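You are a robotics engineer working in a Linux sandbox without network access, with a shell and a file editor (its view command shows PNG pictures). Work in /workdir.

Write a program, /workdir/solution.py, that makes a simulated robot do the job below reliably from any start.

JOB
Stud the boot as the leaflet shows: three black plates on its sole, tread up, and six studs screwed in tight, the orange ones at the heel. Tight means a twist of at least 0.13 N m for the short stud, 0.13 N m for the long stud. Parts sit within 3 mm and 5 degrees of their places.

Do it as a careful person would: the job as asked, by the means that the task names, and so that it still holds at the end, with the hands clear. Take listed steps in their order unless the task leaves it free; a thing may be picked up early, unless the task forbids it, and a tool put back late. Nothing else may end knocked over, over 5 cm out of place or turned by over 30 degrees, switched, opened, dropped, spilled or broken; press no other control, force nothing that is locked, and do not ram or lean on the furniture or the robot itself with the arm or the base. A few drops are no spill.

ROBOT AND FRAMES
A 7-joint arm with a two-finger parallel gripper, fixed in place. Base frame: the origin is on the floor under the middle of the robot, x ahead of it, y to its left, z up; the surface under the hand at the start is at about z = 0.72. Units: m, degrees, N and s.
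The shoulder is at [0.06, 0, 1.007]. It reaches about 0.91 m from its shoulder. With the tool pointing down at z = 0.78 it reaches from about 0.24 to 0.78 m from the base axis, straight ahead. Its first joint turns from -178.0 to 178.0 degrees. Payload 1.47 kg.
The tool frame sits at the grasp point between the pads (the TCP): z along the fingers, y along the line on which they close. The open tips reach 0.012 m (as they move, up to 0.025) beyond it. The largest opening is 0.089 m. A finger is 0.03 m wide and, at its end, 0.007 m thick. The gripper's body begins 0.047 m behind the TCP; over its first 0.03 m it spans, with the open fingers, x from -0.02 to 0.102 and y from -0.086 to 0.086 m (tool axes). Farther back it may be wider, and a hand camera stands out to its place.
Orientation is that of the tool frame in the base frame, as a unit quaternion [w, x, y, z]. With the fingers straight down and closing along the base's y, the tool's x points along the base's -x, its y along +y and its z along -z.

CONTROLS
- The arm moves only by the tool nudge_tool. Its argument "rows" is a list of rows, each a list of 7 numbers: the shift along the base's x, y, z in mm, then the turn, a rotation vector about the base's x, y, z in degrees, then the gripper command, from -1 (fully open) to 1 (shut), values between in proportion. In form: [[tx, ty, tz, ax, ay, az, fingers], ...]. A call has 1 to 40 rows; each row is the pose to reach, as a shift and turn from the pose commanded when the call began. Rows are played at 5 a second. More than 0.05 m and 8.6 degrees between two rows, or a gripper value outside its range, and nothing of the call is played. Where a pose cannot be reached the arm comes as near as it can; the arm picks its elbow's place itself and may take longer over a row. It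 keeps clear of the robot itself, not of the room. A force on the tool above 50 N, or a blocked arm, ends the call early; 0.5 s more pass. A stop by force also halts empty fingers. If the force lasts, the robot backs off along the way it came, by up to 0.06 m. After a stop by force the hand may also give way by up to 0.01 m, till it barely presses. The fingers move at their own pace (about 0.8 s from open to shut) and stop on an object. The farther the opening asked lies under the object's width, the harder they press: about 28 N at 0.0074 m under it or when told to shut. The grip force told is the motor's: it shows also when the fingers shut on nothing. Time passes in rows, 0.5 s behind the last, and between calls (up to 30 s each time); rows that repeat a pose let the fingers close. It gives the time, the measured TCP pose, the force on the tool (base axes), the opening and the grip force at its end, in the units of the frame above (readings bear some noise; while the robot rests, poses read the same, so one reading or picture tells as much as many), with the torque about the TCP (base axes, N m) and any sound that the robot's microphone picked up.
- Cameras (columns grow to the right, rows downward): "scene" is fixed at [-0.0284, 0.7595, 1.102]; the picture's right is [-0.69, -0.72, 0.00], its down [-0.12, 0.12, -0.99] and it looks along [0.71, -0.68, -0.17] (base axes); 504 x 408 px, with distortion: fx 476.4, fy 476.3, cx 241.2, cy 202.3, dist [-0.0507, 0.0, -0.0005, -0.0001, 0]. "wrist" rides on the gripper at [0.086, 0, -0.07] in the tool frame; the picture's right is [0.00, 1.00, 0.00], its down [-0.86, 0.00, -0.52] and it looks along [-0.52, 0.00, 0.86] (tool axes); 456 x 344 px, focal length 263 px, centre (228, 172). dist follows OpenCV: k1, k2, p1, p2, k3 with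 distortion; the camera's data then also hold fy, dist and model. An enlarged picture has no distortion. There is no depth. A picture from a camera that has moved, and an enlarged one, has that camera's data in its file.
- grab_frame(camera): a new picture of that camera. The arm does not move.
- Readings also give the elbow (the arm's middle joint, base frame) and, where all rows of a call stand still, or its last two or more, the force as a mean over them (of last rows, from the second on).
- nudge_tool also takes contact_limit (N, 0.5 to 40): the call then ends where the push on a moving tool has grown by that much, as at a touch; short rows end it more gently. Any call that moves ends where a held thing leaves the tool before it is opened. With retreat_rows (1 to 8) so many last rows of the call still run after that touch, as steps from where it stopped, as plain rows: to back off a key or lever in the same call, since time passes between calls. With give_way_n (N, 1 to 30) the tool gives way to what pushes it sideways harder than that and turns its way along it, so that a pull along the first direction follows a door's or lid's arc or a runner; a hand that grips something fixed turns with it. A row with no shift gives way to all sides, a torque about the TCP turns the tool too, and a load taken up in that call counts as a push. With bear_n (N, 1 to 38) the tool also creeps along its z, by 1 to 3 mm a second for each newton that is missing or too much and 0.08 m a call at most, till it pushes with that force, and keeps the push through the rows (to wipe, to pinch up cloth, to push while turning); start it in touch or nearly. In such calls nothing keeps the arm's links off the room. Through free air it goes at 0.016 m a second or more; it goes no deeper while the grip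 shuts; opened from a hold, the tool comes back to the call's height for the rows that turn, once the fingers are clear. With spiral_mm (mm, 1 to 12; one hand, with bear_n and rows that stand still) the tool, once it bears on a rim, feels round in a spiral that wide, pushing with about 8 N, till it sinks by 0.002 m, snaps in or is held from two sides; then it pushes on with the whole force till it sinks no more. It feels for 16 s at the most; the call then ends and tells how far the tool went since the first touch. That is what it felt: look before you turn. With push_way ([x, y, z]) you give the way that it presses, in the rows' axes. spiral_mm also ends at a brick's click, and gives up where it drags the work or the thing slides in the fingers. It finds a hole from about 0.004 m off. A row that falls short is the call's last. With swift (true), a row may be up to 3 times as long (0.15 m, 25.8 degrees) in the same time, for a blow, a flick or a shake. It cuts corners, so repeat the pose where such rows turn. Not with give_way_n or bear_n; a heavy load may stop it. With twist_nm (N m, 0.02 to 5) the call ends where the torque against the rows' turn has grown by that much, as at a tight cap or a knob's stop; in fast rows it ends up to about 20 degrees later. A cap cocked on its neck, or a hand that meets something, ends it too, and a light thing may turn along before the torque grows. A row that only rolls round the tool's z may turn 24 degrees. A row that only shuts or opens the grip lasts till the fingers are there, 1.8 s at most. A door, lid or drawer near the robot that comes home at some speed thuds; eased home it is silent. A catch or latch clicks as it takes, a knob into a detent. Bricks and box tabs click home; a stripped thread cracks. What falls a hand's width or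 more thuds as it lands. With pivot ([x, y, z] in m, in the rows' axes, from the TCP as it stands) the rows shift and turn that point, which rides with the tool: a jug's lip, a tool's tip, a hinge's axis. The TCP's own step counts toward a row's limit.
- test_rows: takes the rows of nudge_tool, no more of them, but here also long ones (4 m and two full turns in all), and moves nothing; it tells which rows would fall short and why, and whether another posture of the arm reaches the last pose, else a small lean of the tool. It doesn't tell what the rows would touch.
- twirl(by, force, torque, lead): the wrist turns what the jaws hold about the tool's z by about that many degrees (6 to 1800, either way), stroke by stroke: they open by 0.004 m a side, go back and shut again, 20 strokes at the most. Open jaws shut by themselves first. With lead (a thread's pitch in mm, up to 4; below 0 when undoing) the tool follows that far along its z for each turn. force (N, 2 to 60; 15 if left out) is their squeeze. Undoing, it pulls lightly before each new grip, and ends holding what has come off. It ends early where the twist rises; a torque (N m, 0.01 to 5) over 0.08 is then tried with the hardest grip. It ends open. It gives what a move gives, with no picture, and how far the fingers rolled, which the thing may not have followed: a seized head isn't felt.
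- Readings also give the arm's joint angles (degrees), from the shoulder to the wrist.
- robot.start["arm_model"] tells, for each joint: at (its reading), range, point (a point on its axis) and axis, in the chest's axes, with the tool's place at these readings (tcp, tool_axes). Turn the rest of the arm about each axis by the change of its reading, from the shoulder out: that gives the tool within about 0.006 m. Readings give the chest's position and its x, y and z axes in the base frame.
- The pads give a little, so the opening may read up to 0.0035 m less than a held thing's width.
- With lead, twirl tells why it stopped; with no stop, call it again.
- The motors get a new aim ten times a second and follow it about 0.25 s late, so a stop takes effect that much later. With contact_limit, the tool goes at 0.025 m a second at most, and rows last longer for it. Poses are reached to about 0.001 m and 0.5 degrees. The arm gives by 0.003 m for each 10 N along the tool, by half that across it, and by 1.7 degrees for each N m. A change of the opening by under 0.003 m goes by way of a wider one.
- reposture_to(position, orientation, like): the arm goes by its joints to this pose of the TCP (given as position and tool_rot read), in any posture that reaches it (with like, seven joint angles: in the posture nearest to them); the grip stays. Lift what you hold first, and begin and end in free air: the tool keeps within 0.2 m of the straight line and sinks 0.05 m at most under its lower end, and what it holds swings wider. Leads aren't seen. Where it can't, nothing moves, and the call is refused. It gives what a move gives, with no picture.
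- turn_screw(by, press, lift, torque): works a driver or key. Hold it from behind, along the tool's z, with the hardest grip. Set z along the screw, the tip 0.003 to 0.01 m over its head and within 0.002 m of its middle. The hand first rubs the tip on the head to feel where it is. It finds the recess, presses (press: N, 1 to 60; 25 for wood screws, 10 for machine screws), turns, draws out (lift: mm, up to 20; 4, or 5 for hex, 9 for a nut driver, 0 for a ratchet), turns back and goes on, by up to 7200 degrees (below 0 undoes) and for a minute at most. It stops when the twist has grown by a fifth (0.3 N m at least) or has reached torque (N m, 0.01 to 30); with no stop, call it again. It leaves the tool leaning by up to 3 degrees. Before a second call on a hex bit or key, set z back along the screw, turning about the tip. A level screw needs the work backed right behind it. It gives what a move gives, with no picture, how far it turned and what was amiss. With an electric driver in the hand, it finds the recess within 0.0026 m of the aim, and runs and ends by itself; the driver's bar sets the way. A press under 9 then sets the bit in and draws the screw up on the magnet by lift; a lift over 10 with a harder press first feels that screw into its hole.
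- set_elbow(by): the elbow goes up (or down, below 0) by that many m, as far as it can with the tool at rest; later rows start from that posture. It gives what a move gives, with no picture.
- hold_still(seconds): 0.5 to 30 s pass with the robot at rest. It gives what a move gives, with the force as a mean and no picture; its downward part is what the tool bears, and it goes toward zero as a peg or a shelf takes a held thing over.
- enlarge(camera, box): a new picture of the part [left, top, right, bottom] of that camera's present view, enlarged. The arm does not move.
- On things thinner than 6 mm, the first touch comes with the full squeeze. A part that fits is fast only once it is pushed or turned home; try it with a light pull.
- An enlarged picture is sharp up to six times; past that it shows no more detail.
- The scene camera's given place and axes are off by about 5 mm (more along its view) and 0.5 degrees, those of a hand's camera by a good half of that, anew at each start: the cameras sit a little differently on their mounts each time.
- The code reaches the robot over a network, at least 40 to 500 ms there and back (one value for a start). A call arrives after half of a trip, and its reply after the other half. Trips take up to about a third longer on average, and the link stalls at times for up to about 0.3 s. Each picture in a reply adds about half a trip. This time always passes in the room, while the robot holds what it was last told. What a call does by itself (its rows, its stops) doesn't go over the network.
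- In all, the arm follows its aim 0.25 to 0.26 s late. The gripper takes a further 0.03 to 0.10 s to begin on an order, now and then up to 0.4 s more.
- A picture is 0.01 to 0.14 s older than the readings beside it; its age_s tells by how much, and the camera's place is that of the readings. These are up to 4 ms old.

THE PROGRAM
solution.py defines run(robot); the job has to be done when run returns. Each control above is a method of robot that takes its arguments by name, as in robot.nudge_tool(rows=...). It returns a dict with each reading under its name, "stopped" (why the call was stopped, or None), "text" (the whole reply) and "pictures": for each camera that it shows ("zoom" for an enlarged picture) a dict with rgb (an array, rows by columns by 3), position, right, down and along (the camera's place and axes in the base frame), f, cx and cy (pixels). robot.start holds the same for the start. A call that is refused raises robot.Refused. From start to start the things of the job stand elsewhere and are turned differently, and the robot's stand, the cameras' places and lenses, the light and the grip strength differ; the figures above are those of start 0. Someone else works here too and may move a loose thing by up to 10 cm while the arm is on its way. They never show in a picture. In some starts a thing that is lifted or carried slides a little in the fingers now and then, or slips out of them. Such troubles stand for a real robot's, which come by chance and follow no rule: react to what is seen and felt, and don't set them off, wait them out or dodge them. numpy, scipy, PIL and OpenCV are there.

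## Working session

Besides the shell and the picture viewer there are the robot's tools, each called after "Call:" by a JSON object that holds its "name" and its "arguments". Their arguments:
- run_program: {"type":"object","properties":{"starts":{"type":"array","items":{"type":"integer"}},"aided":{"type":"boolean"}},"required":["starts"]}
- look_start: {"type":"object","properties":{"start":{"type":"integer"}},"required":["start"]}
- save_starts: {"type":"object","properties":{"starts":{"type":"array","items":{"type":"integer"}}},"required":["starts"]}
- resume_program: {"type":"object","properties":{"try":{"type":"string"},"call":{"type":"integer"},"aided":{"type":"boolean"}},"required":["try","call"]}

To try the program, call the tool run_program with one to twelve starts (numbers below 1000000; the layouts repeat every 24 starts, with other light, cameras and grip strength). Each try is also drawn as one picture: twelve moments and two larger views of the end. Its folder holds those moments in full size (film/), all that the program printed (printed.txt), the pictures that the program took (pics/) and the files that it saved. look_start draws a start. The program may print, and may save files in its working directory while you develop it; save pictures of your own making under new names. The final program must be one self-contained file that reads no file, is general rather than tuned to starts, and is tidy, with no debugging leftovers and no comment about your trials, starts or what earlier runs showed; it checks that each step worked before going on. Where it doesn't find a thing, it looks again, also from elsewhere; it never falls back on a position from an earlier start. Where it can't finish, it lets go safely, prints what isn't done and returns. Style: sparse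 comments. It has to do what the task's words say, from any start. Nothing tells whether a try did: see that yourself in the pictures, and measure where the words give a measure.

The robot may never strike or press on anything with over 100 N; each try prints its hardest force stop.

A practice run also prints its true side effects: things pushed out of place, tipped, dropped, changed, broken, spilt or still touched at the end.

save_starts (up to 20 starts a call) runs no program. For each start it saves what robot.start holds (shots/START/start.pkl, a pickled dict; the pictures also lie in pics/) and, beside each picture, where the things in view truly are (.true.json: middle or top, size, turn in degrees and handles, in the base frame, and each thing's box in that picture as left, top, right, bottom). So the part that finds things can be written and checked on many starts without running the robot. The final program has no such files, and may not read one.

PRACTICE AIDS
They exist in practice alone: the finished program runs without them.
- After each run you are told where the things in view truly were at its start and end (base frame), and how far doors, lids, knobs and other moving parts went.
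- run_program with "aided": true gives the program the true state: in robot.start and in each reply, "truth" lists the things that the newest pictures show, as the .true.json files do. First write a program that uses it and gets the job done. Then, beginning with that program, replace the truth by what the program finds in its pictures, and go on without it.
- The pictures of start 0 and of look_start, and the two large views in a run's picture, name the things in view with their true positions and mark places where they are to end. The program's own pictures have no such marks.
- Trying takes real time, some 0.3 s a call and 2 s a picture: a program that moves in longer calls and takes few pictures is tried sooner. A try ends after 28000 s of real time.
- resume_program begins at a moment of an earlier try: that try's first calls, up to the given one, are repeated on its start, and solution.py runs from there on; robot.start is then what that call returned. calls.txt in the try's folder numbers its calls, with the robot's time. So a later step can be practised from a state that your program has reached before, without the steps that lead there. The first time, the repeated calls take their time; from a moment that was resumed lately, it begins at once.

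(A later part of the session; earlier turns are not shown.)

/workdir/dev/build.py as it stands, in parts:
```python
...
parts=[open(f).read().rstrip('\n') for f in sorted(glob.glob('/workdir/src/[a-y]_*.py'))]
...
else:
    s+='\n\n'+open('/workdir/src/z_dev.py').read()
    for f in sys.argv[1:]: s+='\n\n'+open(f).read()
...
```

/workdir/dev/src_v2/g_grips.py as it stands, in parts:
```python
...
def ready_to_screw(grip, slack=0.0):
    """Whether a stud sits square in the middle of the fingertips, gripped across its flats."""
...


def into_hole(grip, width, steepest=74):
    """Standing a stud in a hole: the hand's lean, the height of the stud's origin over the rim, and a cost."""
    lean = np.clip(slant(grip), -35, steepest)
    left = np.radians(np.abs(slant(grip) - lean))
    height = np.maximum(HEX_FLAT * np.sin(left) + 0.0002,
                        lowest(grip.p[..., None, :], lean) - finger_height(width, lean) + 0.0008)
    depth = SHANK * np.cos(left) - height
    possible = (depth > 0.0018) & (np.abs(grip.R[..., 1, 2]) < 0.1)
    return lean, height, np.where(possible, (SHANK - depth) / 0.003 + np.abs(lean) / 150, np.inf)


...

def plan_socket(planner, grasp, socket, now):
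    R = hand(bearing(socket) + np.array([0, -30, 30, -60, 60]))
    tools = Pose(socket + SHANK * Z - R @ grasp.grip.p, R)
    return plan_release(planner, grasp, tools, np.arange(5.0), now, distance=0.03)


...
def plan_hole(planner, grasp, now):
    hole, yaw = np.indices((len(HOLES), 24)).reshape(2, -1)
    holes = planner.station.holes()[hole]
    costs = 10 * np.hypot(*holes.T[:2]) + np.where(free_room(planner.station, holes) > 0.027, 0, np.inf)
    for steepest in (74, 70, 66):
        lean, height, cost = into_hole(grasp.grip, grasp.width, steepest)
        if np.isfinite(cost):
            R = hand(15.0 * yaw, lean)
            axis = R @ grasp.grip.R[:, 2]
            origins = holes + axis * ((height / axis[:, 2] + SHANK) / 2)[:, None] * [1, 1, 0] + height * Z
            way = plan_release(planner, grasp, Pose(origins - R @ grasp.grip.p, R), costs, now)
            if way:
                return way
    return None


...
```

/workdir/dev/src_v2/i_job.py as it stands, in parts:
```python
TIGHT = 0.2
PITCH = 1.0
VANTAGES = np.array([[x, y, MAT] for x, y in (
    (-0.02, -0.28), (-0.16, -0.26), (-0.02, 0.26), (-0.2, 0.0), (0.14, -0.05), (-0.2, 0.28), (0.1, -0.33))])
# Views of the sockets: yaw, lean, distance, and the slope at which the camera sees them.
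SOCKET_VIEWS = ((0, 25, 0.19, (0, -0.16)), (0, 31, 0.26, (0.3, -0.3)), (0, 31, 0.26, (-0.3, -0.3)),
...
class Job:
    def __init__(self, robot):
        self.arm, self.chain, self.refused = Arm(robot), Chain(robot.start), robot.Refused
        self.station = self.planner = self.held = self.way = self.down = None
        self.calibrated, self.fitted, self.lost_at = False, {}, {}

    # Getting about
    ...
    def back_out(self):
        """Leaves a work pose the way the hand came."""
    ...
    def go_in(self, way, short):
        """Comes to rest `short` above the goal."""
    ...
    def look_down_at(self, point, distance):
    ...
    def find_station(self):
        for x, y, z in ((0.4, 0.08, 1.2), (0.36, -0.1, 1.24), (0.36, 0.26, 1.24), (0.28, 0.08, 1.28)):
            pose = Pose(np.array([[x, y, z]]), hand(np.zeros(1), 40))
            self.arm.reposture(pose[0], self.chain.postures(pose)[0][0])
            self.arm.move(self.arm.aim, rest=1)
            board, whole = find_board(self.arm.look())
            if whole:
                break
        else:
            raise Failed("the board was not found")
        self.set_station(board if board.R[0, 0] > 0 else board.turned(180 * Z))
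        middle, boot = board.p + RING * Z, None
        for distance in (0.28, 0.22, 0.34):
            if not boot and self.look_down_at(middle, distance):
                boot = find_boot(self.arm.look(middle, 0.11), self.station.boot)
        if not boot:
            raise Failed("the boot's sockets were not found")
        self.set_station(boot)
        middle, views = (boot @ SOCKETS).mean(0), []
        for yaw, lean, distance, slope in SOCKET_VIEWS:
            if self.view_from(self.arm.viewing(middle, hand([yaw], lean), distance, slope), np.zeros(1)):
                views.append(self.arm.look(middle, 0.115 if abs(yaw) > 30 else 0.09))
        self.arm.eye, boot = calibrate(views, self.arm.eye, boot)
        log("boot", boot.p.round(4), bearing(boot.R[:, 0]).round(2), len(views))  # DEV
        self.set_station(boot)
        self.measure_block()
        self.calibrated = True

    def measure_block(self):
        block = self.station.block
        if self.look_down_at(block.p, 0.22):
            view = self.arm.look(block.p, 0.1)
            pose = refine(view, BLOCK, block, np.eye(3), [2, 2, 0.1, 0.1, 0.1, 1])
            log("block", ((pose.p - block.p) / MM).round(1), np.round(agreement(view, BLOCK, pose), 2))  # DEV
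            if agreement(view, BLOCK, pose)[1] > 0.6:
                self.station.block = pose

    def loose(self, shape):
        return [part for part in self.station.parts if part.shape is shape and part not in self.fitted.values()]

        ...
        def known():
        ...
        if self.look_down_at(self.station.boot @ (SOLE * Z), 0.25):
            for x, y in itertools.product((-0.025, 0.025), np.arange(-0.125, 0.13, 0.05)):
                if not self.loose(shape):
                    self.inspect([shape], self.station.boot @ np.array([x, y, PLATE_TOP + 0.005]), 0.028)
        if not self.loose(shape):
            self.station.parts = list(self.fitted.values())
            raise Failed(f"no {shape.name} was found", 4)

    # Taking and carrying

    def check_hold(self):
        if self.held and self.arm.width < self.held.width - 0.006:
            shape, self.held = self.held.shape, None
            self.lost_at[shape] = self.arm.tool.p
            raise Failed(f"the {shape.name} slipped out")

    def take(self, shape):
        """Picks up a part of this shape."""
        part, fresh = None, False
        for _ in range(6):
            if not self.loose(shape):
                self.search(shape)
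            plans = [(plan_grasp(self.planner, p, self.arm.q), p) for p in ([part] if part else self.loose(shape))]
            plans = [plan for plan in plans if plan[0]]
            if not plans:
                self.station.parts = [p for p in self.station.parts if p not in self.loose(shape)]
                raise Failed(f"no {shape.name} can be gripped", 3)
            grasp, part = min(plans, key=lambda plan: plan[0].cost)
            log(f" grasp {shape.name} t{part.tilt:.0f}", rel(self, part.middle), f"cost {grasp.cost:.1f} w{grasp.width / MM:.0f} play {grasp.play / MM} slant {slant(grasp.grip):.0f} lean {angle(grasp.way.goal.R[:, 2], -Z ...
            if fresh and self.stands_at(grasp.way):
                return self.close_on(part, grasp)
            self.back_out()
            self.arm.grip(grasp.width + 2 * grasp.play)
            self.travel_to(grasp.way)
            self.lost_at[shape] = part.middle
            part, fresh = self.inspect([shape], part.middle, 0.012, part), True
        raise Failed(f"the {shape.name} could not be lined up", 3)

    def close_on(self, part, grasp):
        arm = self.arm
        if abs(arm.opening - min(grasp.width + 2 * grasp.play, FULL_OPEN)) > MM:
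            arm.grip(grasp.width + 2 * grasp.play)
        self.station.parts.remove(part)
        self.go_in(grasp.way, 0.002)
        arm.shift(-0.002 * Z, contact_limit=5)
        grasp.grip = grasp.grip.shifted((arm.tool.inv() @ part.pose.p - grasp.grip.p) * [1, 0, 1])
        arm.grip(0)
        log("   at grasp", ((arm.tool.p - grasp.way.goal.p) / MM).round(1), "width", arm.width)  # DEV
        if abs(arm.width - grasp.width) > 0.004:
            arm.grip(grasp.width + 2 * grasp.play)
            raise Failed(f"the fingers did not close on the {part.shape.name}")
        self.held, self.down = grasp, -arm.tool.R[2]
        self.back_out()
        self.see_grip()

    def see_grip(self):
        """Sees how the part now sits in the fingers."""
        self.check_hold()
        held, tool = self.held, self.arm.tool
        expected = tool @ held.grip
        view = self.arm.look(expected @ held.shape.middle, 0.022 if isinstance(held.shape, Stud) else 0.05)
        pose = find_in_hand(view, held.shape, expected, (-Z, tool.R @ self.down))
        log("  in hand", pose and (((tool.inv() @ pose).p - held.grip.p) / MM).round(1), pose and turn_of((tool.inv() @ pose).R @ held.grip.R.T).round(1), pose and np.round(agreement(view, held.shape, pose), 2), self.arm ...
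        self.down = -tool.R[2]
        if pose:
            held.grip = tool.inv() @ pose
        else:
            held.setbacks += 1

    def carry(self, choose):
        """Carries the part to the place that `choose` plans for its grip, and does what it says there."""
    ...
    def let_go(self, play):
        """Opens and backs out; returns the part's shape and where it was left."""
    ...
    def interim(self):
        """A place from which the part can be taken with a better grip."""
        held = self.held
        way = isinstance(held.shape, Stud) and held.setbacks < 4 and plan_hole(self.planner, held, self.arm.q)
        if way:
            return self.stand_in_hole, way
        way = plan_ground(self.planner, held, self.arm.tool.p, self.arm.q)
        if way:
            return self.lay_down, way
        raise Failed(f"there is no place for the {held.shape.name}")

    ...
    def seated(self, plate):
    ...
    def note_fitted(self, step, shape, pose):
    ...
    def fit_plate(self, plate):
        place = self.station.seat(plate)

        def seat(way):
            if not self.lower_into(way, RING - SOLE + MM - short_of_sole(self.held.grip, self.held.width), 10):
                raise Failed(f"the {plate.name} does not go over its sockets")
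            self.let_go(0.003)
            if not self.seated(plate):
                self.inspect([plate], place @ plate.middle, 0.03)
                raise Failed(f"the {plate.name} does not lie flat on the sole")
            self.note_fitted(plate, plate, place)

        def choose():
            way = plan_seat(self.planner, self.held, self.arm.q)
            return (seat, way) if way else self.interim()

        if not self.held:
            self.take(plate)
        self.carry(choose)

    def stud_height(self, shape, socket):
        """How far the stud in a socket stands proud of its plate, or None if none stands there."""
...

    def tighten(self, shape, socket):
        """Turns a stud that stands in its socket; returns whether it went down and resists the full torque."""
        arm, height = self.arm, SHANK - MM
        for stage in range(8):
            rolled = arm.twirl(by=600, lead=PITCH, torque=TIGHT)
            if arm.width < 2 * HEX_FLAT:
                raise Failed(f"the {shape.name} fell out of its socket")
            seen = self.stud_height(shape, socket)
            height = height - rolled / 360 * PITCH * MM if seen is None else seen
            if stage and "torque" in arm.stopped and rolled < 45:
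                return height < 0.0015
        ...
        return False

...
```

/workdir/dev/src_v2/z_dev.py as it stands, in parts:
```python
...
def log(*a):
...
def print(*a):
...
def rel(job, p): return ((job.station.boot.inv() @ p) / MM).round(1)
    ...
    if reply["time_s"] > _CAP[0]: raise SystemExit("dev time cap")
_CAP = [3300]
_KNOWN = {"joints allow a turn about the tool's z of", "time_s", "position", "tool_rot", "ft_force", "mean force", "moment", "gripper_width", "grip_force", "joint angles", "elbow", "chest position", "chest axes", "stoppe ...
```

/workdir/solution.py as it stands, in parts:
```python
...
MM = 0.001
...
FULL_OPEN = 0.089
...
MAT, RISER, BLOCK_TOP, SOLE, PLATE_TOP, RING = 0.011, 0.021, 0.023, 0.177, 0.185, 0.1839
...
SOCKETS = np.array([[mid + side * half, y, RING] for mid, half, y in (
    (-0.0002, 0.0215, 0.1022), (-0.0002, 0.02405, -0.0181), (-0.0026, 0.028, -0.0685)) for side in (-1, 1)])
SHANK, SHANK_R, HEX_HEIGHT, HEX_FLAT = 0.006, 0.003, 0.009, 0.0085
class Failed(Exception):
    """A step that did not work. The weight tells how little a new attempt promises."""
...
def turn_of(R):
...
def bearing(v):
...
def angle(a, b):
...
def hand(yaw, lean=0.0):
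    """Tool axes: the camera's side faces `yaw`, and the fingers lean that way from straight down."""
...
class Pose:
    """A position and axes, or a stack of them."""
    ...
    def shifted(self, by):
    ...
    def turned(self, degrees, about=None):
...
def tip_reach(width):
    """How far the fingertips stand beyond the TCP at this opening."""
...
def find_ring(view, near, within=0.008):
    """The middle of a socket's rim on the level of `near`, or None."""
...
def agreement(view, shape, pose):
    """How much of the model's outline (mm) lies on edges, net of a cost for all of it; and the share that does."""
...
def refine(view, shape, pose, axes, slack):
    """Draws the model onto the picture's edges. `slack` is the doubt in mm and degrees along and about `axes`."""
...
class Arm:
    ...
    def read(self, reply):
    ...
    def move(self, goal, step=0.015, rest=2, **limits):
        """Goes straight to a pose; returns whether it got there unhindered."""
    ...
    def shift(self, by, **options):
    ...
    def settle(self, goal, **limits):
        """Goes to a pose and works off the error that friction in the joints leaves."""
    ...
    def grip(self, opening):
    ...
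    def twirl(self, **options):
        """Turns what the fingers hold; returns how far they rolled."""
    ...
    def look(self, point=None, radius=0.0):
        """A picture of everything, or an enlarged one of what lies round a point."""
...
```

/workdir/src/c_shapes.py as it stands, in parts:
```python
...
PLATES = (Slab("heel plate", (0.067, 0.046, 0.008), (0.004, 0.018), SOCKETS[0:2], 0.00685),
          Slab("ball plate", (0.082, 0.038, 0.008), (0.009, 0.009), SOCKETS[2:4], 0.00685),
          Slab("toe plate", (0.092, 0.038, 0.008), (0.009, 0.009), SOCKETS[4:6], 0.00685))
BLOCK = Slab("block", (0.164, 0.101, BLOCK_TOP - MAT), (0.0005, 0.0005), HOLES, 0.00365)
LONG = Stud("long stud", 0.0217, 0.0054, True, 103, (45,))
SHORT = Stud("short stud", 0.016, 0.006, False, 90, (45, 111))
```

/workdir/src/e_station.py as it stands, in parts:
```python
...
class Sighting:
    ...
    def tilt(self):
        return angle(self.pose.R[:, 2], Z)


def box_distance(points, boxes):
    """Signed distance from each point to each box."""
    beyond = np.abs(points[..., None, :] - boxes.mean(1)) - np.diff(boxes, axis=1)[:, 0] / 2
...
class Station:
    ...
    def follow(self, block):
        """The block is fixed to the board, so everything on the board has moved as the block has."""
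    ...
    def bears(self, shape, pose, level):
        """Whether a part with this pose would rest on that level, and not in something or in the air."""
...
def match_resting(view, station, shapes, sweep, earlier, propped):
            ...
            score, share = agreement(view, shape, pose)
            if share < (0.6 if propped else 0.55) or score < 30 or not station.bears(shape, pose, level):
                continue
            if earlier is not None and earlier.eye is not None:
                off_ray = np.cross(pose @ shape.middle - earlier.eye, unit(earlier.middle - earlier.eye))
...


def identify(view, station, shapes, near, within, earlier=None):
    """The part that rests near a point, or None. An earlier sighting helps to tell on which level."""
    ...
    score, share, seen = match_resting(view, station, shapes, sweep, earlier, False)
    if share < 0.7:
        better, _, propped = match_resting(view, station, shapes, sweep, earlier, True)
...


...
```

```bash
cd /workdir; ls runs | tail -30; for d in runs/017_*; do echo == $d; grep " probe " $d/log.txt | cut -c1-260; done | head -120
```

```text
014_start28
014_start29
014_start30
014_start31
014_start32
014_start33
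014_start34
014_start35
015_start36
015_start37
015_start38
015_start39
015_start40
015_start41
015_start42
015_start43
015_start44
015_start45
015_start46
015_start47
016_start37
016_start41
016_start43
016_start44
017_start28
017_start36
017_start39
017_start40
017_start41
017_start45
== runs/017_start28
[   180 #29]    probe begin 12.0 [-78.0]
[   323 #32]    probe snug 55.3 [-95.0]
[   413 #32]    probe -0.012 [0.088 0.17  0.142 0.142 0.124 0.2   0.16  0.168 0.188] [16.8 17.2 17.2 17.2 17.8 17.5 17.5 17.9 17.9 18.5] 26.9 27.7
[   413 #32]    probe yaw 0.0055 [-111.0]
[   473 #32]    probe 0.014 [0.16  0.178 0.168 0.136 0.122] [17.1 17.4 17.4 17.4 18.2 18.6] 28.1 25.4
[   473 #32]    probe yaw 0.0055 [-115.0]
[   541 #32]    probe 0.0 [0.134 0.2   0.21  0.23  0.198 0.178] [16.7 17.1 17.1 17.6 17.6 18.  18.5] 27.8 20.9
[   541 #32]    probe yaw 0.0033 [-119.0]
[   611 #32]    probe -0.002 [0.134 0.2   0.212 0.196 0.12  0.154] [17.1 17.1 17.6 17.6 18.1 18.1 18.5] 27.3 16.1
[   611 #32]    probe yaw 0.0033 [-123.0]
[   628 #32]    probe twirl the twist at the wri [-123.0]
[   642 #32]    probe twirl  [-123.0]
[   798 #43]    probe begin 11.1 [-139.0]
[   943 #46]    probe snug 50.6 [-160.0]
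[  1042 #46]    probe -0.018 [0.176 0.126 0.156 0.218 0.152 0.222 0.128 0.216 0.184 0.212] [17.1 17.1 17.1 17.7 17.3 17.3 17.3 18.  18.  18.2 18.9] 28.0 18.6
[  1042 #46]    probe yaw 0.0033 [-176.0]
[  1081 #46]    probe 0.002 [0.146 0.182 0.136] [17.9 17.9 17.9 18.4] 27.4 22.0
[  1081 #46]    probe yaw 0.0033 [-178.0]
[  1148 #46]    probe -0.004 [0.134 0.244 0.244 0.236 0.158 0.218] [17.1 17.1 17.8 17.8 17.8 18.  18.3] 27.8 17.1
[  1148 #46]    probe yaw 0.0033 [178.0]
[  1204 #46]    probe 0.02 [0.188 0.232 0.176 0.18  0.174] [17.  17.  17.5 17.5 18.2 18.7] 27.8 15.5
[  1204 #46]    probe yaw 0.0033 [175.0]
[  1223 #46]    probe twirl the twist at the wri [175.0]
[  1238 #46]    probe twirl the twist at the wri [175.0]
== runs/017_start36
[   181 #31]    probe begin 10.2 [-80.0]
[   323 #34]    probe snug 52.1 [-99.0]
[   364 #34]    probe -0.004 [0.114 0.104 0.118 0.152] [17.3 17.5 18.2 18.2 18.5] 23.0 38.2
[   364 #34]    probe yaw 0.0055 [-103.0]
[   419 #34]    probe -0.016 [0.114 0.168 0.168 0.14  0.134 0.088] [16.4 17.2 17.3 17.7 17.9 17.9 18.3] 23.1 33.4
[   419 #34]    probe yaw 0.0055 [-106.0]
[   467 #34]    probe -0.008 [0.12  0.202 0.238 0.152 0.114] [16.8 16.8 17.7 17.7 17.9 18.5] 23.0 31.6
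[   467 #34]    probe yaw 0.0033 [-110.0]
[   527 #34]    probe 0.004 [0.066 0.16  0.178 0.172 0.108 0.128 0.142] [16.7 17.  17.5 17.6 18.1 18.1 18.2 18.6] 22.6 23.7
[   527 #34]    probe yaw 0.0033 [-113.0]
[   537 #34]    probe twirl  [-113.0]
[   547 #34]    probe twirl  [-113.0]
[   638 #43]    probe begin 9.1 [159.0]
[   777 #46]    probe snug -10.4 [139.0]
[   819 #46]    probe -0.004 [0.136 0.12  0.114 0.14 ] [17.2 17.6 18.1 18.1 18.4] 22.6 -24.4
[   819 #46]    probe yaw 0.0033 [135.0]
[   887 #46]    probe -0.008 [0.112 0.152 0.206 0.122 0.128 0.134 0.144 0.04 ] [17.4 17.4 17.6 17.6 18.1 18.  18.1 18.1 18.8] 22.8 -35.4
[   887 #46]    probe yaw 0.0033 [128.0]
[   922 #46]    probe -0.006 [0.14  0.166 0.136] [17.7 18.2 18.2 18.4] 23.2 -32.0
[   922 #46]    probe yaw 0.0033 [127.0]
[   969 #46]    probe 0.0 [0.12  0.158 0.17  0.15  0.138] [16.9 17.1 17.7 17.7 18.  18.5] 23.0 -33.7
[   969 #46]    probe yaw 0.0033 [125.0]
[   988 #46]    probe twirl  [125.0]
[   999 #46]    probe twirl  [124.0]
== runs/017_start39
[   178 #29]    probe begin 7.1 [-23.0]
[   321 #32]    probe snug 48.8 [-42.0]
[   402 #32]    probe 0.004 [0.146 0.158 0.2   0.152 0.19  0.164 0.17  0.132] [17.  17.  17.  17.8 17.5 17.5 17.5 18.  18.4] 28.2 25.0
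[   402 #32]    probe yaw 0.0055 [-55.0]
[   467 #32]    probe -0.014 [0.188 0.196 0.178 0.176 0.222 0.18 ] [17.3 17.3 17.7 17.7 17.7 17.9 18.3] 28.2 19.6
[   467 #32]    probe yaw 0.0055 [-60.0]
[   531 #32]    probe -0.004 [0.18  0.286 0.21  0.2   0.188 0.18 ] [17.4 17.4 17.7 17.7 18.2 18.2 18.4] 27.5 14.4
[   531 #32]    probe yaw 0.0033 [-64.0]
[   587 #32]    probe -0.004 [0.178 0.308 0.214 0.184 0.196] [17.3 17.6 17.6 18.  18.  18.3] 28.2 12.2
[   587 #32]    probe yaw 0.0033 [-67.0]
[   603 #32]    probe twirl the twist at the wri [-68.0]
[   622 #32]    probe twirl  [-68.0]
[   672 #35]    probe begin 6.7 [37.0]
[   815 #38]    probe snug 47.3 [16.0]
[   906 #38]    probe 0.01 [0.08  0.134 0.116 0.184 0.218 0.212 0.194 0.14  0.108] [17.2 17.2 17.2 17.5 17.7 17.7 17.7 18.  18.  18.4] 27.5 19.5
[   906 #38]    probe yaw 0.0033 [1.0]
[   964 #38]    probe 0.002 [0.172 0.158 0.184 0.128 0.2  ] [16.9 17.8 17.8 17.8 18.  18.7] 27.5 17.2
[   964 #38]    probe yaw 0.0033 [-3.0]
[  1032 #38]    probe 0.012 [0.132 0.19  0.208 0.174 0.132 0.138] [16.7 17.3 17.6 17.6 17.8 17.8 18.5] 28.2 12.2
[  1032 #38]    probe yaw 0.0033 [-7.0]
[  1089 #38]    probe 0.004 [0.186 0.15  0.208 0.226 0.184] [17.1 17.7 17.7 18.  18.  18.3] 28.1 10.0
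[  1089 #38]    probe yaw 0.0033 [-10.0]
[  1104 #38]    probe twirl the twist at the wri [-10.0]
[  1123 #38]    probe twirl  [-11.0]
== runs/017_start40
[   213 #34]    probe begin 19.3 [170.0]
[   360 #37]    probe snug 2.9 [152.0]
[   432 #37]    probe 0.002 [0.144 0.158 0.166 0.122 0.114 0.136 0.144 0.112] [17.2 17.5 17.5 17.5 17.5 17.8 17.8 18.2 18.8] 27.9 -20.9
[   432 #37]    probe yaw 0.0055 [142.0]
[   483 #37]    probe 0.002 [0.182 0.14  0.12  0.136 0.152] [17.6 17.6 18.2 18.2 18.2 18.3] 27.7 -22.7
[   483 #37]    probe yaw 0.0055 [139.0]
[   535 #37]    probe 0.0 [0.208 0.212 0.168 0.17  0.148] [17.2 17.6 17.6 17.9 17.9 18.6] 27.9 -25.0
[   535 #37]    probe yaw 0.0033 [135.0]
[   587 #37]    probe -0.02 [0.178 0.21  0.2   0.192 0.194] [17.1 17.1 17.3 17.3 18.  18.3] 27.7 -26.9
[   587 #37]    probe yaw 0.0033 [133.0]
[   603 #37]    probe twirl the twist at the wri [132.0]
[   614 #37]    probe twirl  [132.0]
[   706 #44]    probe begin 17.8 [47.0]
[   844 #47]    probe snug -2.1 [26.0]
[   915 #47]    probe 0.022 [0.124 0.14  0.188 0.164 0.124 0.126 0.124 0.132] [17.3 17.6 17.9 17.9 17.9 17.8 17.8 18.2 18.8] 27.6 -26.1
[   915 #47]    probe yaw 0.0033 [16.0]
[   965 #47]    probe -0.006 [0.218 0.164 0.188 0.148 0.154] [17.4 17.4 17.4 18.2 18.2 18.6] 27.3 -28.0
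[   965 #47]    probe yaw 0.0033 [13.0]
[  1014 #47]    probe 0.002 [0.178 0.182 0.184 0.166 0.172] [17.4 17.7 17.7 17.7 18.  18.5] 28.0 -30.2
[  1014 #47]    probe yaw 0.0033 [10.0]
[  1064 #47]    probe 0.014 [0.154 0.182 0.17  0.16  0.162] [17.3 17.3 17.7 17.7 18.2 18.5] 27.8 -32.5
[  1064 #47]    probe yaw 0.0033 [7.0]
[  1082 #47]    probe twirl  [7.0]
[  1096 #47]    probe twirl the twist at the wri [7.0]
== runs/017_start41
[   165 #29]    probe begin 12.1 [-18.0]
[   325 #33]    probe snug 12.5 [161.0]
[   393 #33]    probe -0.014 [0.148 0.24  0.164 0.14  0.132 0.124 0.14 ] [17.2 17.8 17.6 17.6 17.6 17.9 17.9 18.3] 25.2 -8.9
[   393 #33]    probe yaw 0.0055 [152.0]
[   456 #33]    probe -0.008 [0.158 0.222 0.192 0.15  0.142 0.188] [17.1 17.1 17.5 17.5 18.  18.  18.5] 25.9 -14.3
[   456 #33]    probe yaw 0.0055 [147.0]
[   509 #33]    probe 0.018 [0.136 0.172 0.142 0.112 0.124] [17.1 17.6 17.6 17.9 17.9 18.5] 25.9 -16.4
[   509 #33]    probe yaw 0.0033 [144.0]
[   564 #33]    probe -0.002 [0.172 0.202 0.222 0.152 0.13 ] [17.3 17.3 17.8 17.8 17.7 18.4] 26.1 -18.1
[   564 #33]    probe yaw 0.0033 [141.0]
[   579 #33]    probe twirl the twist at the wri [141.0]
[   591 #33]    probe twirl  [140.0]
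[   700 #41]    probe begin 11.0 [101.0]
[   842 #44]    probe snug 49.5 [79.0]
[   909 #44]    probe 0.014 [0.124 0.118 0.118 0.15  0.102 0.096 0.104] [17.1 17.5 17.4 17.4 17.4 17.4 17.8 18.4] 26.3 28.1
[   909 #44]    probe yaw 0.0033 [68.0]
[   970 #44]    probe -0.01 [0.192 0.26  0.232 0.166 0.124 0.176] [17.2 17.2 17.5 17.5 17.8 17.8 18.3] 26.0 23.3
[   970 #44]    probe yaw 0.0033 [64.0]
[  1017 #44]    probe 0.002 [0.186 0.236 0.192 0.23 ] [17.3 17.3 17.8 17.8 18.3] 25.9 24.2
```

```bash
cd /workdir; python3 - <<'EOF'
import re
p='src/i_job.py'; s=open(p).read()
def sub(a,b,cnt=1):
    global s
    assert s.count(a)>=1,a
    s=s.replace(a,b,cnt)
def between(a,b,new):
    global s
    i=s.index(a); j=s.index(b,i) if b else len(s)
    s=s[:i]+new+s[j:]

sub('''TIGHT = 0.2
PITCH = 1.0
''','''STEPS = (*PLATES, *range(len(SOCKETS)))
PITCH, DOWN = 1.0, 0.0015
TIGHT, AMPLE = 0.13, 0.19
''')
sub('''        self.calibrated, self.fitted, self.lost_at = False, {}, {}
''','''        self.calibrated, self.doubted = False, set()
        self.fitted, self.twists, self.lost_at = {}, {}, {}
''')
sub('''        self.measure_block()
        self.calibrated = True
''','''        self.station.block = self.find_block()
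        self.calibrated = True
''')
between('    def measure_block(self):','    def loose(self','''    def find_block(self):
        """The block's pose as it now shows, or else as last known."""
        block = self.station.block
        if self.look_down_at(block.p, 0.22):
            view = self.arm.look(block.p, 0.1)
            pose = block
            for _ in range(2):
                pose = refine(view, BLOCK, pose, np.eye(3), [2, 2, 0.01, 0.01, 0.01, 1])
            log("block", ((pose.p - block.p) / MM).round(1), turn_of(pose.R @ block.R.T).round(2), np.round(agreement(view, BLOCK, pose), 2))  # DEV
            if agreement(view, BLOCK, pose)[1] > 0.6:
                return pose
        return block

''')
between('    def loose(self','    # Taking and carrying','''    def loose(self, *shapes):
        return [part for part in self.station.parts if part.shape in shapes and part not in self.fitted.values()]

    def forget(self, parts):
        self.station.parts = [part for part in self.station.parts if part not in parts]

    def inspect(self, shapes, near, within, earlier=None):
        """Looks closely at a place and notes the loose part that rests there."""
        radius = within + (0.02 if shapes[0] in STUDS else 0.05)
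        seen = identify(self.arm.look(near, radius), self.station, shapes, near, within, earlier)
        log("  inspect", rel(self, near), seen and (seen.shape.name, round(seen.tilt), rel(self, seen.middle), round(bearing(seen.pose.R[:, 0]))))  # DEV
        self.forget([earlier])
        if not seen or any(map(seen.overlaps, self.fitted.values())):
            return None
        self.forget(list(filter(seen.overlaps, self.station.parts)))
        self.station.parts.append(seen)
        return seen

    def all_known(self, kind):
        return sum(part.shape in kind for part in self.station.parts) >= len(SOCKETS if kind is STUDS else PLATES)

    def scan_table(self, kind, place):
        spots, size = (stud_spots, 0.018) if kind is STUDS else (plate_spots, 0.025)
        if self.look_down_at(place, 0.38):
            for spot in spots(self.arm.look(), self.station)[:12]:
                if not self.all_known(kind) and all(np.linalg.norm(spot - p.middle) > size for p in self.loose(*kind)):
                    self.inspect(kind, spot, size)

    def scan_sole(self, shape, place):
        if self.look_down_at(place, 0.25):
            for x, y in itertools.product((-0.025, 0.025), np.arange(-0.125, 0.13, 0.05)):
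                if not self.loose(shape):
                    self.inspect([shape], self.station.boot @ np.array([x, y, PLATE_TOP + 0.005]), 0.028)

    def search(self, shape):
        """Looks from one place after another until a loose part of this shape is known."""
        kind, places = STUDS if shape in STUDS else PLATES, self.station.boot @ VANTAGES
        likely = self.lost_at.pop(shape, places[0 if kind is STUDS else 2])
        self.back_out()
        self.arm.grip(FULL_OPEN)
        self.forget(self.loose(*kind))
        for visit, k in enumerate(np.argsort(np.linalg.norm((places - likely) * [1, 1, 2], axis=1))):
            if VANTAGES[k, 2] == SOLE:
                self.scan_sole(shape, places[k])
            else:
                self.scan_table(kind, places[k])
            if self.loose(shape) and (visit or self.all_known(kind)):
                return
        raise Failed(f"no {shape.name} was found", 4)

''')
between('VANTAGES =','# Views of','''VANTAGES = np.array([(-0.02, -0.28, MAT), (-0.16, -0.26, MAT), (-0.02, 0.26, MAT), (-0.2, 0, MAT),
                     (0.14, -0.05, MAT), (-0.2, 0.28, MAT), (0.1, -0.33, MAT), (0, 0, SOLE)])
''')
sub('''                self.station.parts = [p for p in self.station.parts if p not in self.loose(shape)]
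''','''                self.forget(self.loose(shape))
''')
sub('''        """Picks up a part of this shape."""
        part, fresh = None, False
''','''        """Picks up a part of this shape."""
        part, fresh = None, False
''')
sub('''        self.station.parts.remove(part)
        self.go_in''','''        self.forget([part])
        self.go_in''')
sub("0.022 if isinstance(held.shape, Stud) else 0.05","0.022 if held.shape in STUDS else 0.05")
sub("way = isinstance(held.shape, Stud) and held.setbacks","way = held.shape in STUDS and held.setbacks")
sub('''        if not self.held:
            self.take(plate)
        self.carry(choose)
''','''        if self.held and self.held.shape is not plate:
            self.carry(self.interim)
        if not self.held and plate in self.doubted and self.look_down_at(place.p, 0.2) and self.seated(plate):
            return self.note_fitted(plate, plate, place)
        if not self.held:
            self.take(plate)
        self.carry(choose)
''')
between('    def tighten(self',None,'''    def centre_over(self, socket, height, back=0):
        # Fingertips that brush the plate's tread feel like a tight stud, so they are kept well above it.
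        point = socket + (height + 0.0043 + tip_reach(2 * HEX_FLAT)) * Z
        self.arm.settle(Pose(point, hand(bearing(self.arm.tool.R[:, 0]) + back)), contact_limit=5)

    def stroke(self):
        """Turns a stud on slowly till the fingers start to ride over its corners; returns the twist that it bore."""
        arm, twists = self.arm, []
        arm.grip(0)
        while len(twists) < 4 or (len(twists) < 24 and arm.width < 2 * HEX_FLAT + 0.0012):
            arm.move(arm.aim.turned(-1.5 * Z), rest=1)
            twists.append(arm.twist)
        log("   stroke", np.round(twists, 2), arm.width, arm.reply["grip_force"], round(bearing(arm.tool.R[:, 0]), 1))  # DEV
        arm.grip(2 * HEX_FLAT + 0.009)
        return np.convolve(twists, np.full(4, 0.25), "valid").max()

    def screw_down(self, shape, socket):
        """Turns a stud that stands in its socket; returns whether it went down onto the plate."""
        arm, heights = self.arm, [SHANK - MM]
        while len(heights) < 4 or heights[-1] < min(heights[:-3]) - 0.0004:
            rolled = arm.twirl(by=640, lead=PITCH, torque=AMPLE)
            if arm.width < 2 * HEX_FLAT:
                raise Failed(f"the {shape.name} fell out of its socket")
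            resists, seen = "torque" in arm.stopped, self.stud_height(shape, socket)
            heights.append(max(heights[-1] - rolled / 360 * PITCH * MM, 0) if seen is None else seen)
            self.centre_over(socket, max(heights[-1], MM))
            if resists and heights[-1] < DOWN and self.stroke() > 0.08:
                break
        return heights[-1] < DOWN

    def tighten(self, socket):
        """A quick turn stops at a jolt, well short of tight, so slow strokes follow. Returns the twist borne."""
        twists = []
        while len(twists) < 2 or (len(twists) < 5 and twists[-1] < AMPLE):
            self.centre_over(socket, 0, back=9)
            twists.append(self.stroke())
        log("  twists", np.round(twists, 3), stud_yaw(self.arm, socket))  # DEV
        return max(twists[-2:])

    def check_plate(self, plate):
        """A plate that no stud holds yet may have been disturbed."""
        if plate not in self.doubted and not self.seated(plate):
            self.doubted.add(plate)
            self.forget([self.fitted.pop(plate)])
            raise Failed(f"the {plate.name} seems to have left its place")

    def fit_stud(self, index):
        arm, shape = self.arm, LONG if index < 2 else SHORT
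        ring = self.station.boot @ SOCKETS[index]

        def screw(way):
            if index % 2 == 0:
                self.check_plate(PLATES[index // 2])
            seen = find_ring(arm.look(ring, 0.03), ring, 0.004)
            log("   ring", seen is not None and ((seen - ring) / MM).round(2))  # DEV
            off = 0 * Z if seen is None else seen - ring
            way, socket = way.shifted(off), ring + off + (PLATE_TOP - RING) * Z
            self.go_in(way, 0.0035)
            arm.move(arm.aim.shifted((way.goal.p[2] - arm.tool.p[2] - 0.0025) * Z), 0.001, 1, contact_limit=3)
            log("   touch", ((arm.tool.p - way.goal.p) / MM).round(1), stud_yaw(arm, socket))  # DEV
            self.check_hold()
            held, self.held, self.lost_at[shape] = self.held, None, socket
            if not self.screw_down(shape, socket):
                arm.twirl(by=-1800, lead=-PITCH)
                arm.grip(0)
                held.grip = Pose((tip_reach(held.width) + 0.004) * Z, held.grip.R)
                self.held, held.setbacks = held, 2
                raise Failed(f"the {shape.name} did not screw in", 2)
            self.twists[index] = self.tighten(socket)
            self.note_fitted(index, shape, Pose(socket, np.eye(3)))
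            del self.lost_at[shape]
            self.back_out()
            self.station.follow(self.find_block())

        def choose():
            way = ready_to_screw(self.held.grip, 1.0) and plan_socket(self.planner, self.held, ring, arm.q)
            return (screw, way) if way else self.interim()

        if not self.held:
            self.take(shape)
        self.carry(choose)

    def attempt(self, action, *arguments):
        """Tries something once; returns how much patience that took."""
        try:
            self.back_out()
            action(*arguments)
        except (Failed, self.refused) as trouble:
            print("Trouble:", trouble)
            if self.held:
                self.held.setbacks += 1
            return 1 + getattr(trouble, "weight", 1)
        return 1

    def work(self):
        """Works at the first step that isn't done, for as long as there is patience left for it."""
        for _ in range(3):
            if not self.calibrated:
                self.attempt(self.find_station)
        patience = dict.fromkeys(STEPS, 24 if self.calibrated else 0)
        while len(self.fitted) < len(STEPS):
            step = next(step for step in STEPS if step not in self.fitted)
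            if patience[step] <= 0:
                return
            patience[step] -= self.attempt(self.fit_plate if step in PLATES else self.fit_stud, step)

    def finish(self):
        """Leaves the hand empty and clear of the work."""
        if self.held:
            self.held.setbacks = 4
            self.attempt(self.carry, self.interim)
        if self.held:
            self.arm.shift(-0.4 * Z, contact_limit=4)
            self.let_go(0.005)
            self.arm.shift(0.08 * Z)
        if self.station:
            self.attempt(self.look_down_at, self.station.boot @ (SOLE * Z), 0.3)

    def report(self):
        for step in STEPS:
            name = step.name if step in PLATES else f"stud {step % 2 + 1} of the {PLATES[step // 2].name}"
            if step not in self.fitted:
                print(f"Not done: {name}.")
            elif step in PLATES:
                print(f"Done: {name}.")
            else:
                verdict = "Done" if self.twists[step] >= TIGHT else "Not tight"
                print(f"{verdict}: {name}, {self.twists[step]:.2f} N m.")


def run(robot):
    job = Job(robot)
    for phase in (job.work, job.finish):
        try:
            phase()
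        except Exception as error:
            print("Stopped by an error:", repr(error))
            trace()  # DEV
    job.report()
''')
open(p,'w').write(s)

p='src/c_shapes.py'; s=open(p).read()
s=s.rstrip('\n')+'\nSTUDS = (LONG, SHORT)\n'
open(p,'w').write(s)

p='src/e_station.py'; s=open(p).read()
sub('''        return angle(self.pose.R[:, 2], Z)
''','''        return angle(self.pose.R[:, 2], Z)

    def overlaps(self, other):
        return (self.shape in STUDS) == (other.shape in STUDS) and np.linalg.norm(self.middle - other.middle) < 0.012
''')
sub('''            if share < (0.6 if propped else 0.55) or score < 30 or not station.bears(shape, pose, level):
                continue
''','''            plain = share > (0.6 if propped else 0.55) and score > (30 if shape in STUDS else 100)
            if not plain or not station.bears(shape, pose, level):
                continue
''')
sub("    if share < 0.7:","    if share < (0.7 if shapes[0] in STUDS else 0.8):")
open(p,'w').write(s)

p='src/g_grips.py'; s=open(p).read()
sub("def into_hole(grip, width, steepest=74):","def into_hole(grip, width, steepest=74, least=0.0018):")
sub("(depth > 0.0018)","(depth > least)")
sub("into_hole(grasp.grip, grasp.width, steepest)","into_hole(grasp.grip, grasp.width, steepest, 0.0014)")
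sub('''def plan_socket(planner, grasp, socket, now):
    R = hand(bearing(socket) + np.array([0, -30, 30, -60, 60]))
    tools = Pose(socket + SHANK * Z - R @ grasp.grip.p, R)''','''def plan_socket(planner, grasp, ring, now):
    R = hand(bearing(ring) + np.array([0, -30, 30, -60, 60]))
    tools = Pose(ring + (PLATE_TOP - RING + SHANK) * Z - R @ grasp.grip.p, R)''')
open(p,'w').write(s)

p='src/z_dev.py'; s=open(p).read()
s=s.replace("_CAP = [3300]","_CAP = [5000]")
s+='''def trace():
    import traceback; log(traceback.format_exc())
def stud_yaw(arm, socket):
    if "truth" not in arm.reply: return None
    arm.robot.grab_frame(camera="wrist"); r = arm.robot.hold_still(seconds=0.5)
    return [(t["name"], t["yaw"], ((np.array(t["centre"]) - socket) / MM).round(1)) for t in r["truth"] if "centre" in t and np.linalg.norm(np.array(t["centre"])[:2] - socket[:2]) < 0.005 and "stud" in t["name"]] + [(t["name"], t["yaw"]) for t in r["truth"] if "board" in t["name"]]
'''
open(p,'w').write(s)
EOF
grep -n "isinstance" src/*.py | cut -c1-150; python3 dev/build.py; python3 -m pyflakes solution.py 2>&1 | head; cat runs/017_start41/printed.txt | tail -5; grep -h "sound/odd" runs/017_start41/log.txt | sed 's/.*odd: //' | sed 's/[-0-9.]\+/N/g' | sort | uniq -c | sort -rn | head
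```

```text
src/a_common.py:78:        if isinstance(other, Pose):
src/d_fit.py:72:    stud, middle, side = isinstance(shape, Stud), expected @ shape.middle, view.tool.R[:, 1]
src/e_station.py:82:        if isinstance(shape, Stud) and abs(level - self.level(BLOCK_TOP - SHANK)) < MM:
src/e_station.py:85:        return -0.002 < gap < (0.001 if isinstance(shape, Stud) else RISER - MAT + MM)
src/e_station.py:90:        return self.level(np.array([0, MAT, BLOCK_TOP, BLOCK_TOP - SHANK if isinstance(shape, Stud) else RISER]))
src/e_station.py:107:                if not isinstance(shape, Stud) or shape.orange == (orange_share(view, shape, pose) > 0.4):
src/g_grips.py:3:    if isinstance(shape, Slab):
src/g_grips.py:32:        hold = np.sqrt(hold) if isinstance(part.shape, Slab) else hold
src/g_grips.py:89:    if isinstance(shape, Slab):
src/g_grips.py:130:        if grasp.way and (isinstance(part.shape, Stud) or plan_seat(planner, grasp, q, part)):
1675 lines
python3.13: No module named pyflakes
The boot is studded.
    189 ["joints allow a turn about the tool's z of: [N, N]"]
      3 ["joints allow a turn about the tool's z of: [N, N]", "stopped in row N: the force on the tool changed by as much as was asked; the commanded pose now lies on the row's line, as far along as the tool got"]
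      1 ["joints allow a turn about the tool's z of: [N, N]", 'the tool went since the first touch: [N, N, N]', 'stopped in row N: it sank and bears again, or is held from two sides; the commanded pose is now the measured one']
```

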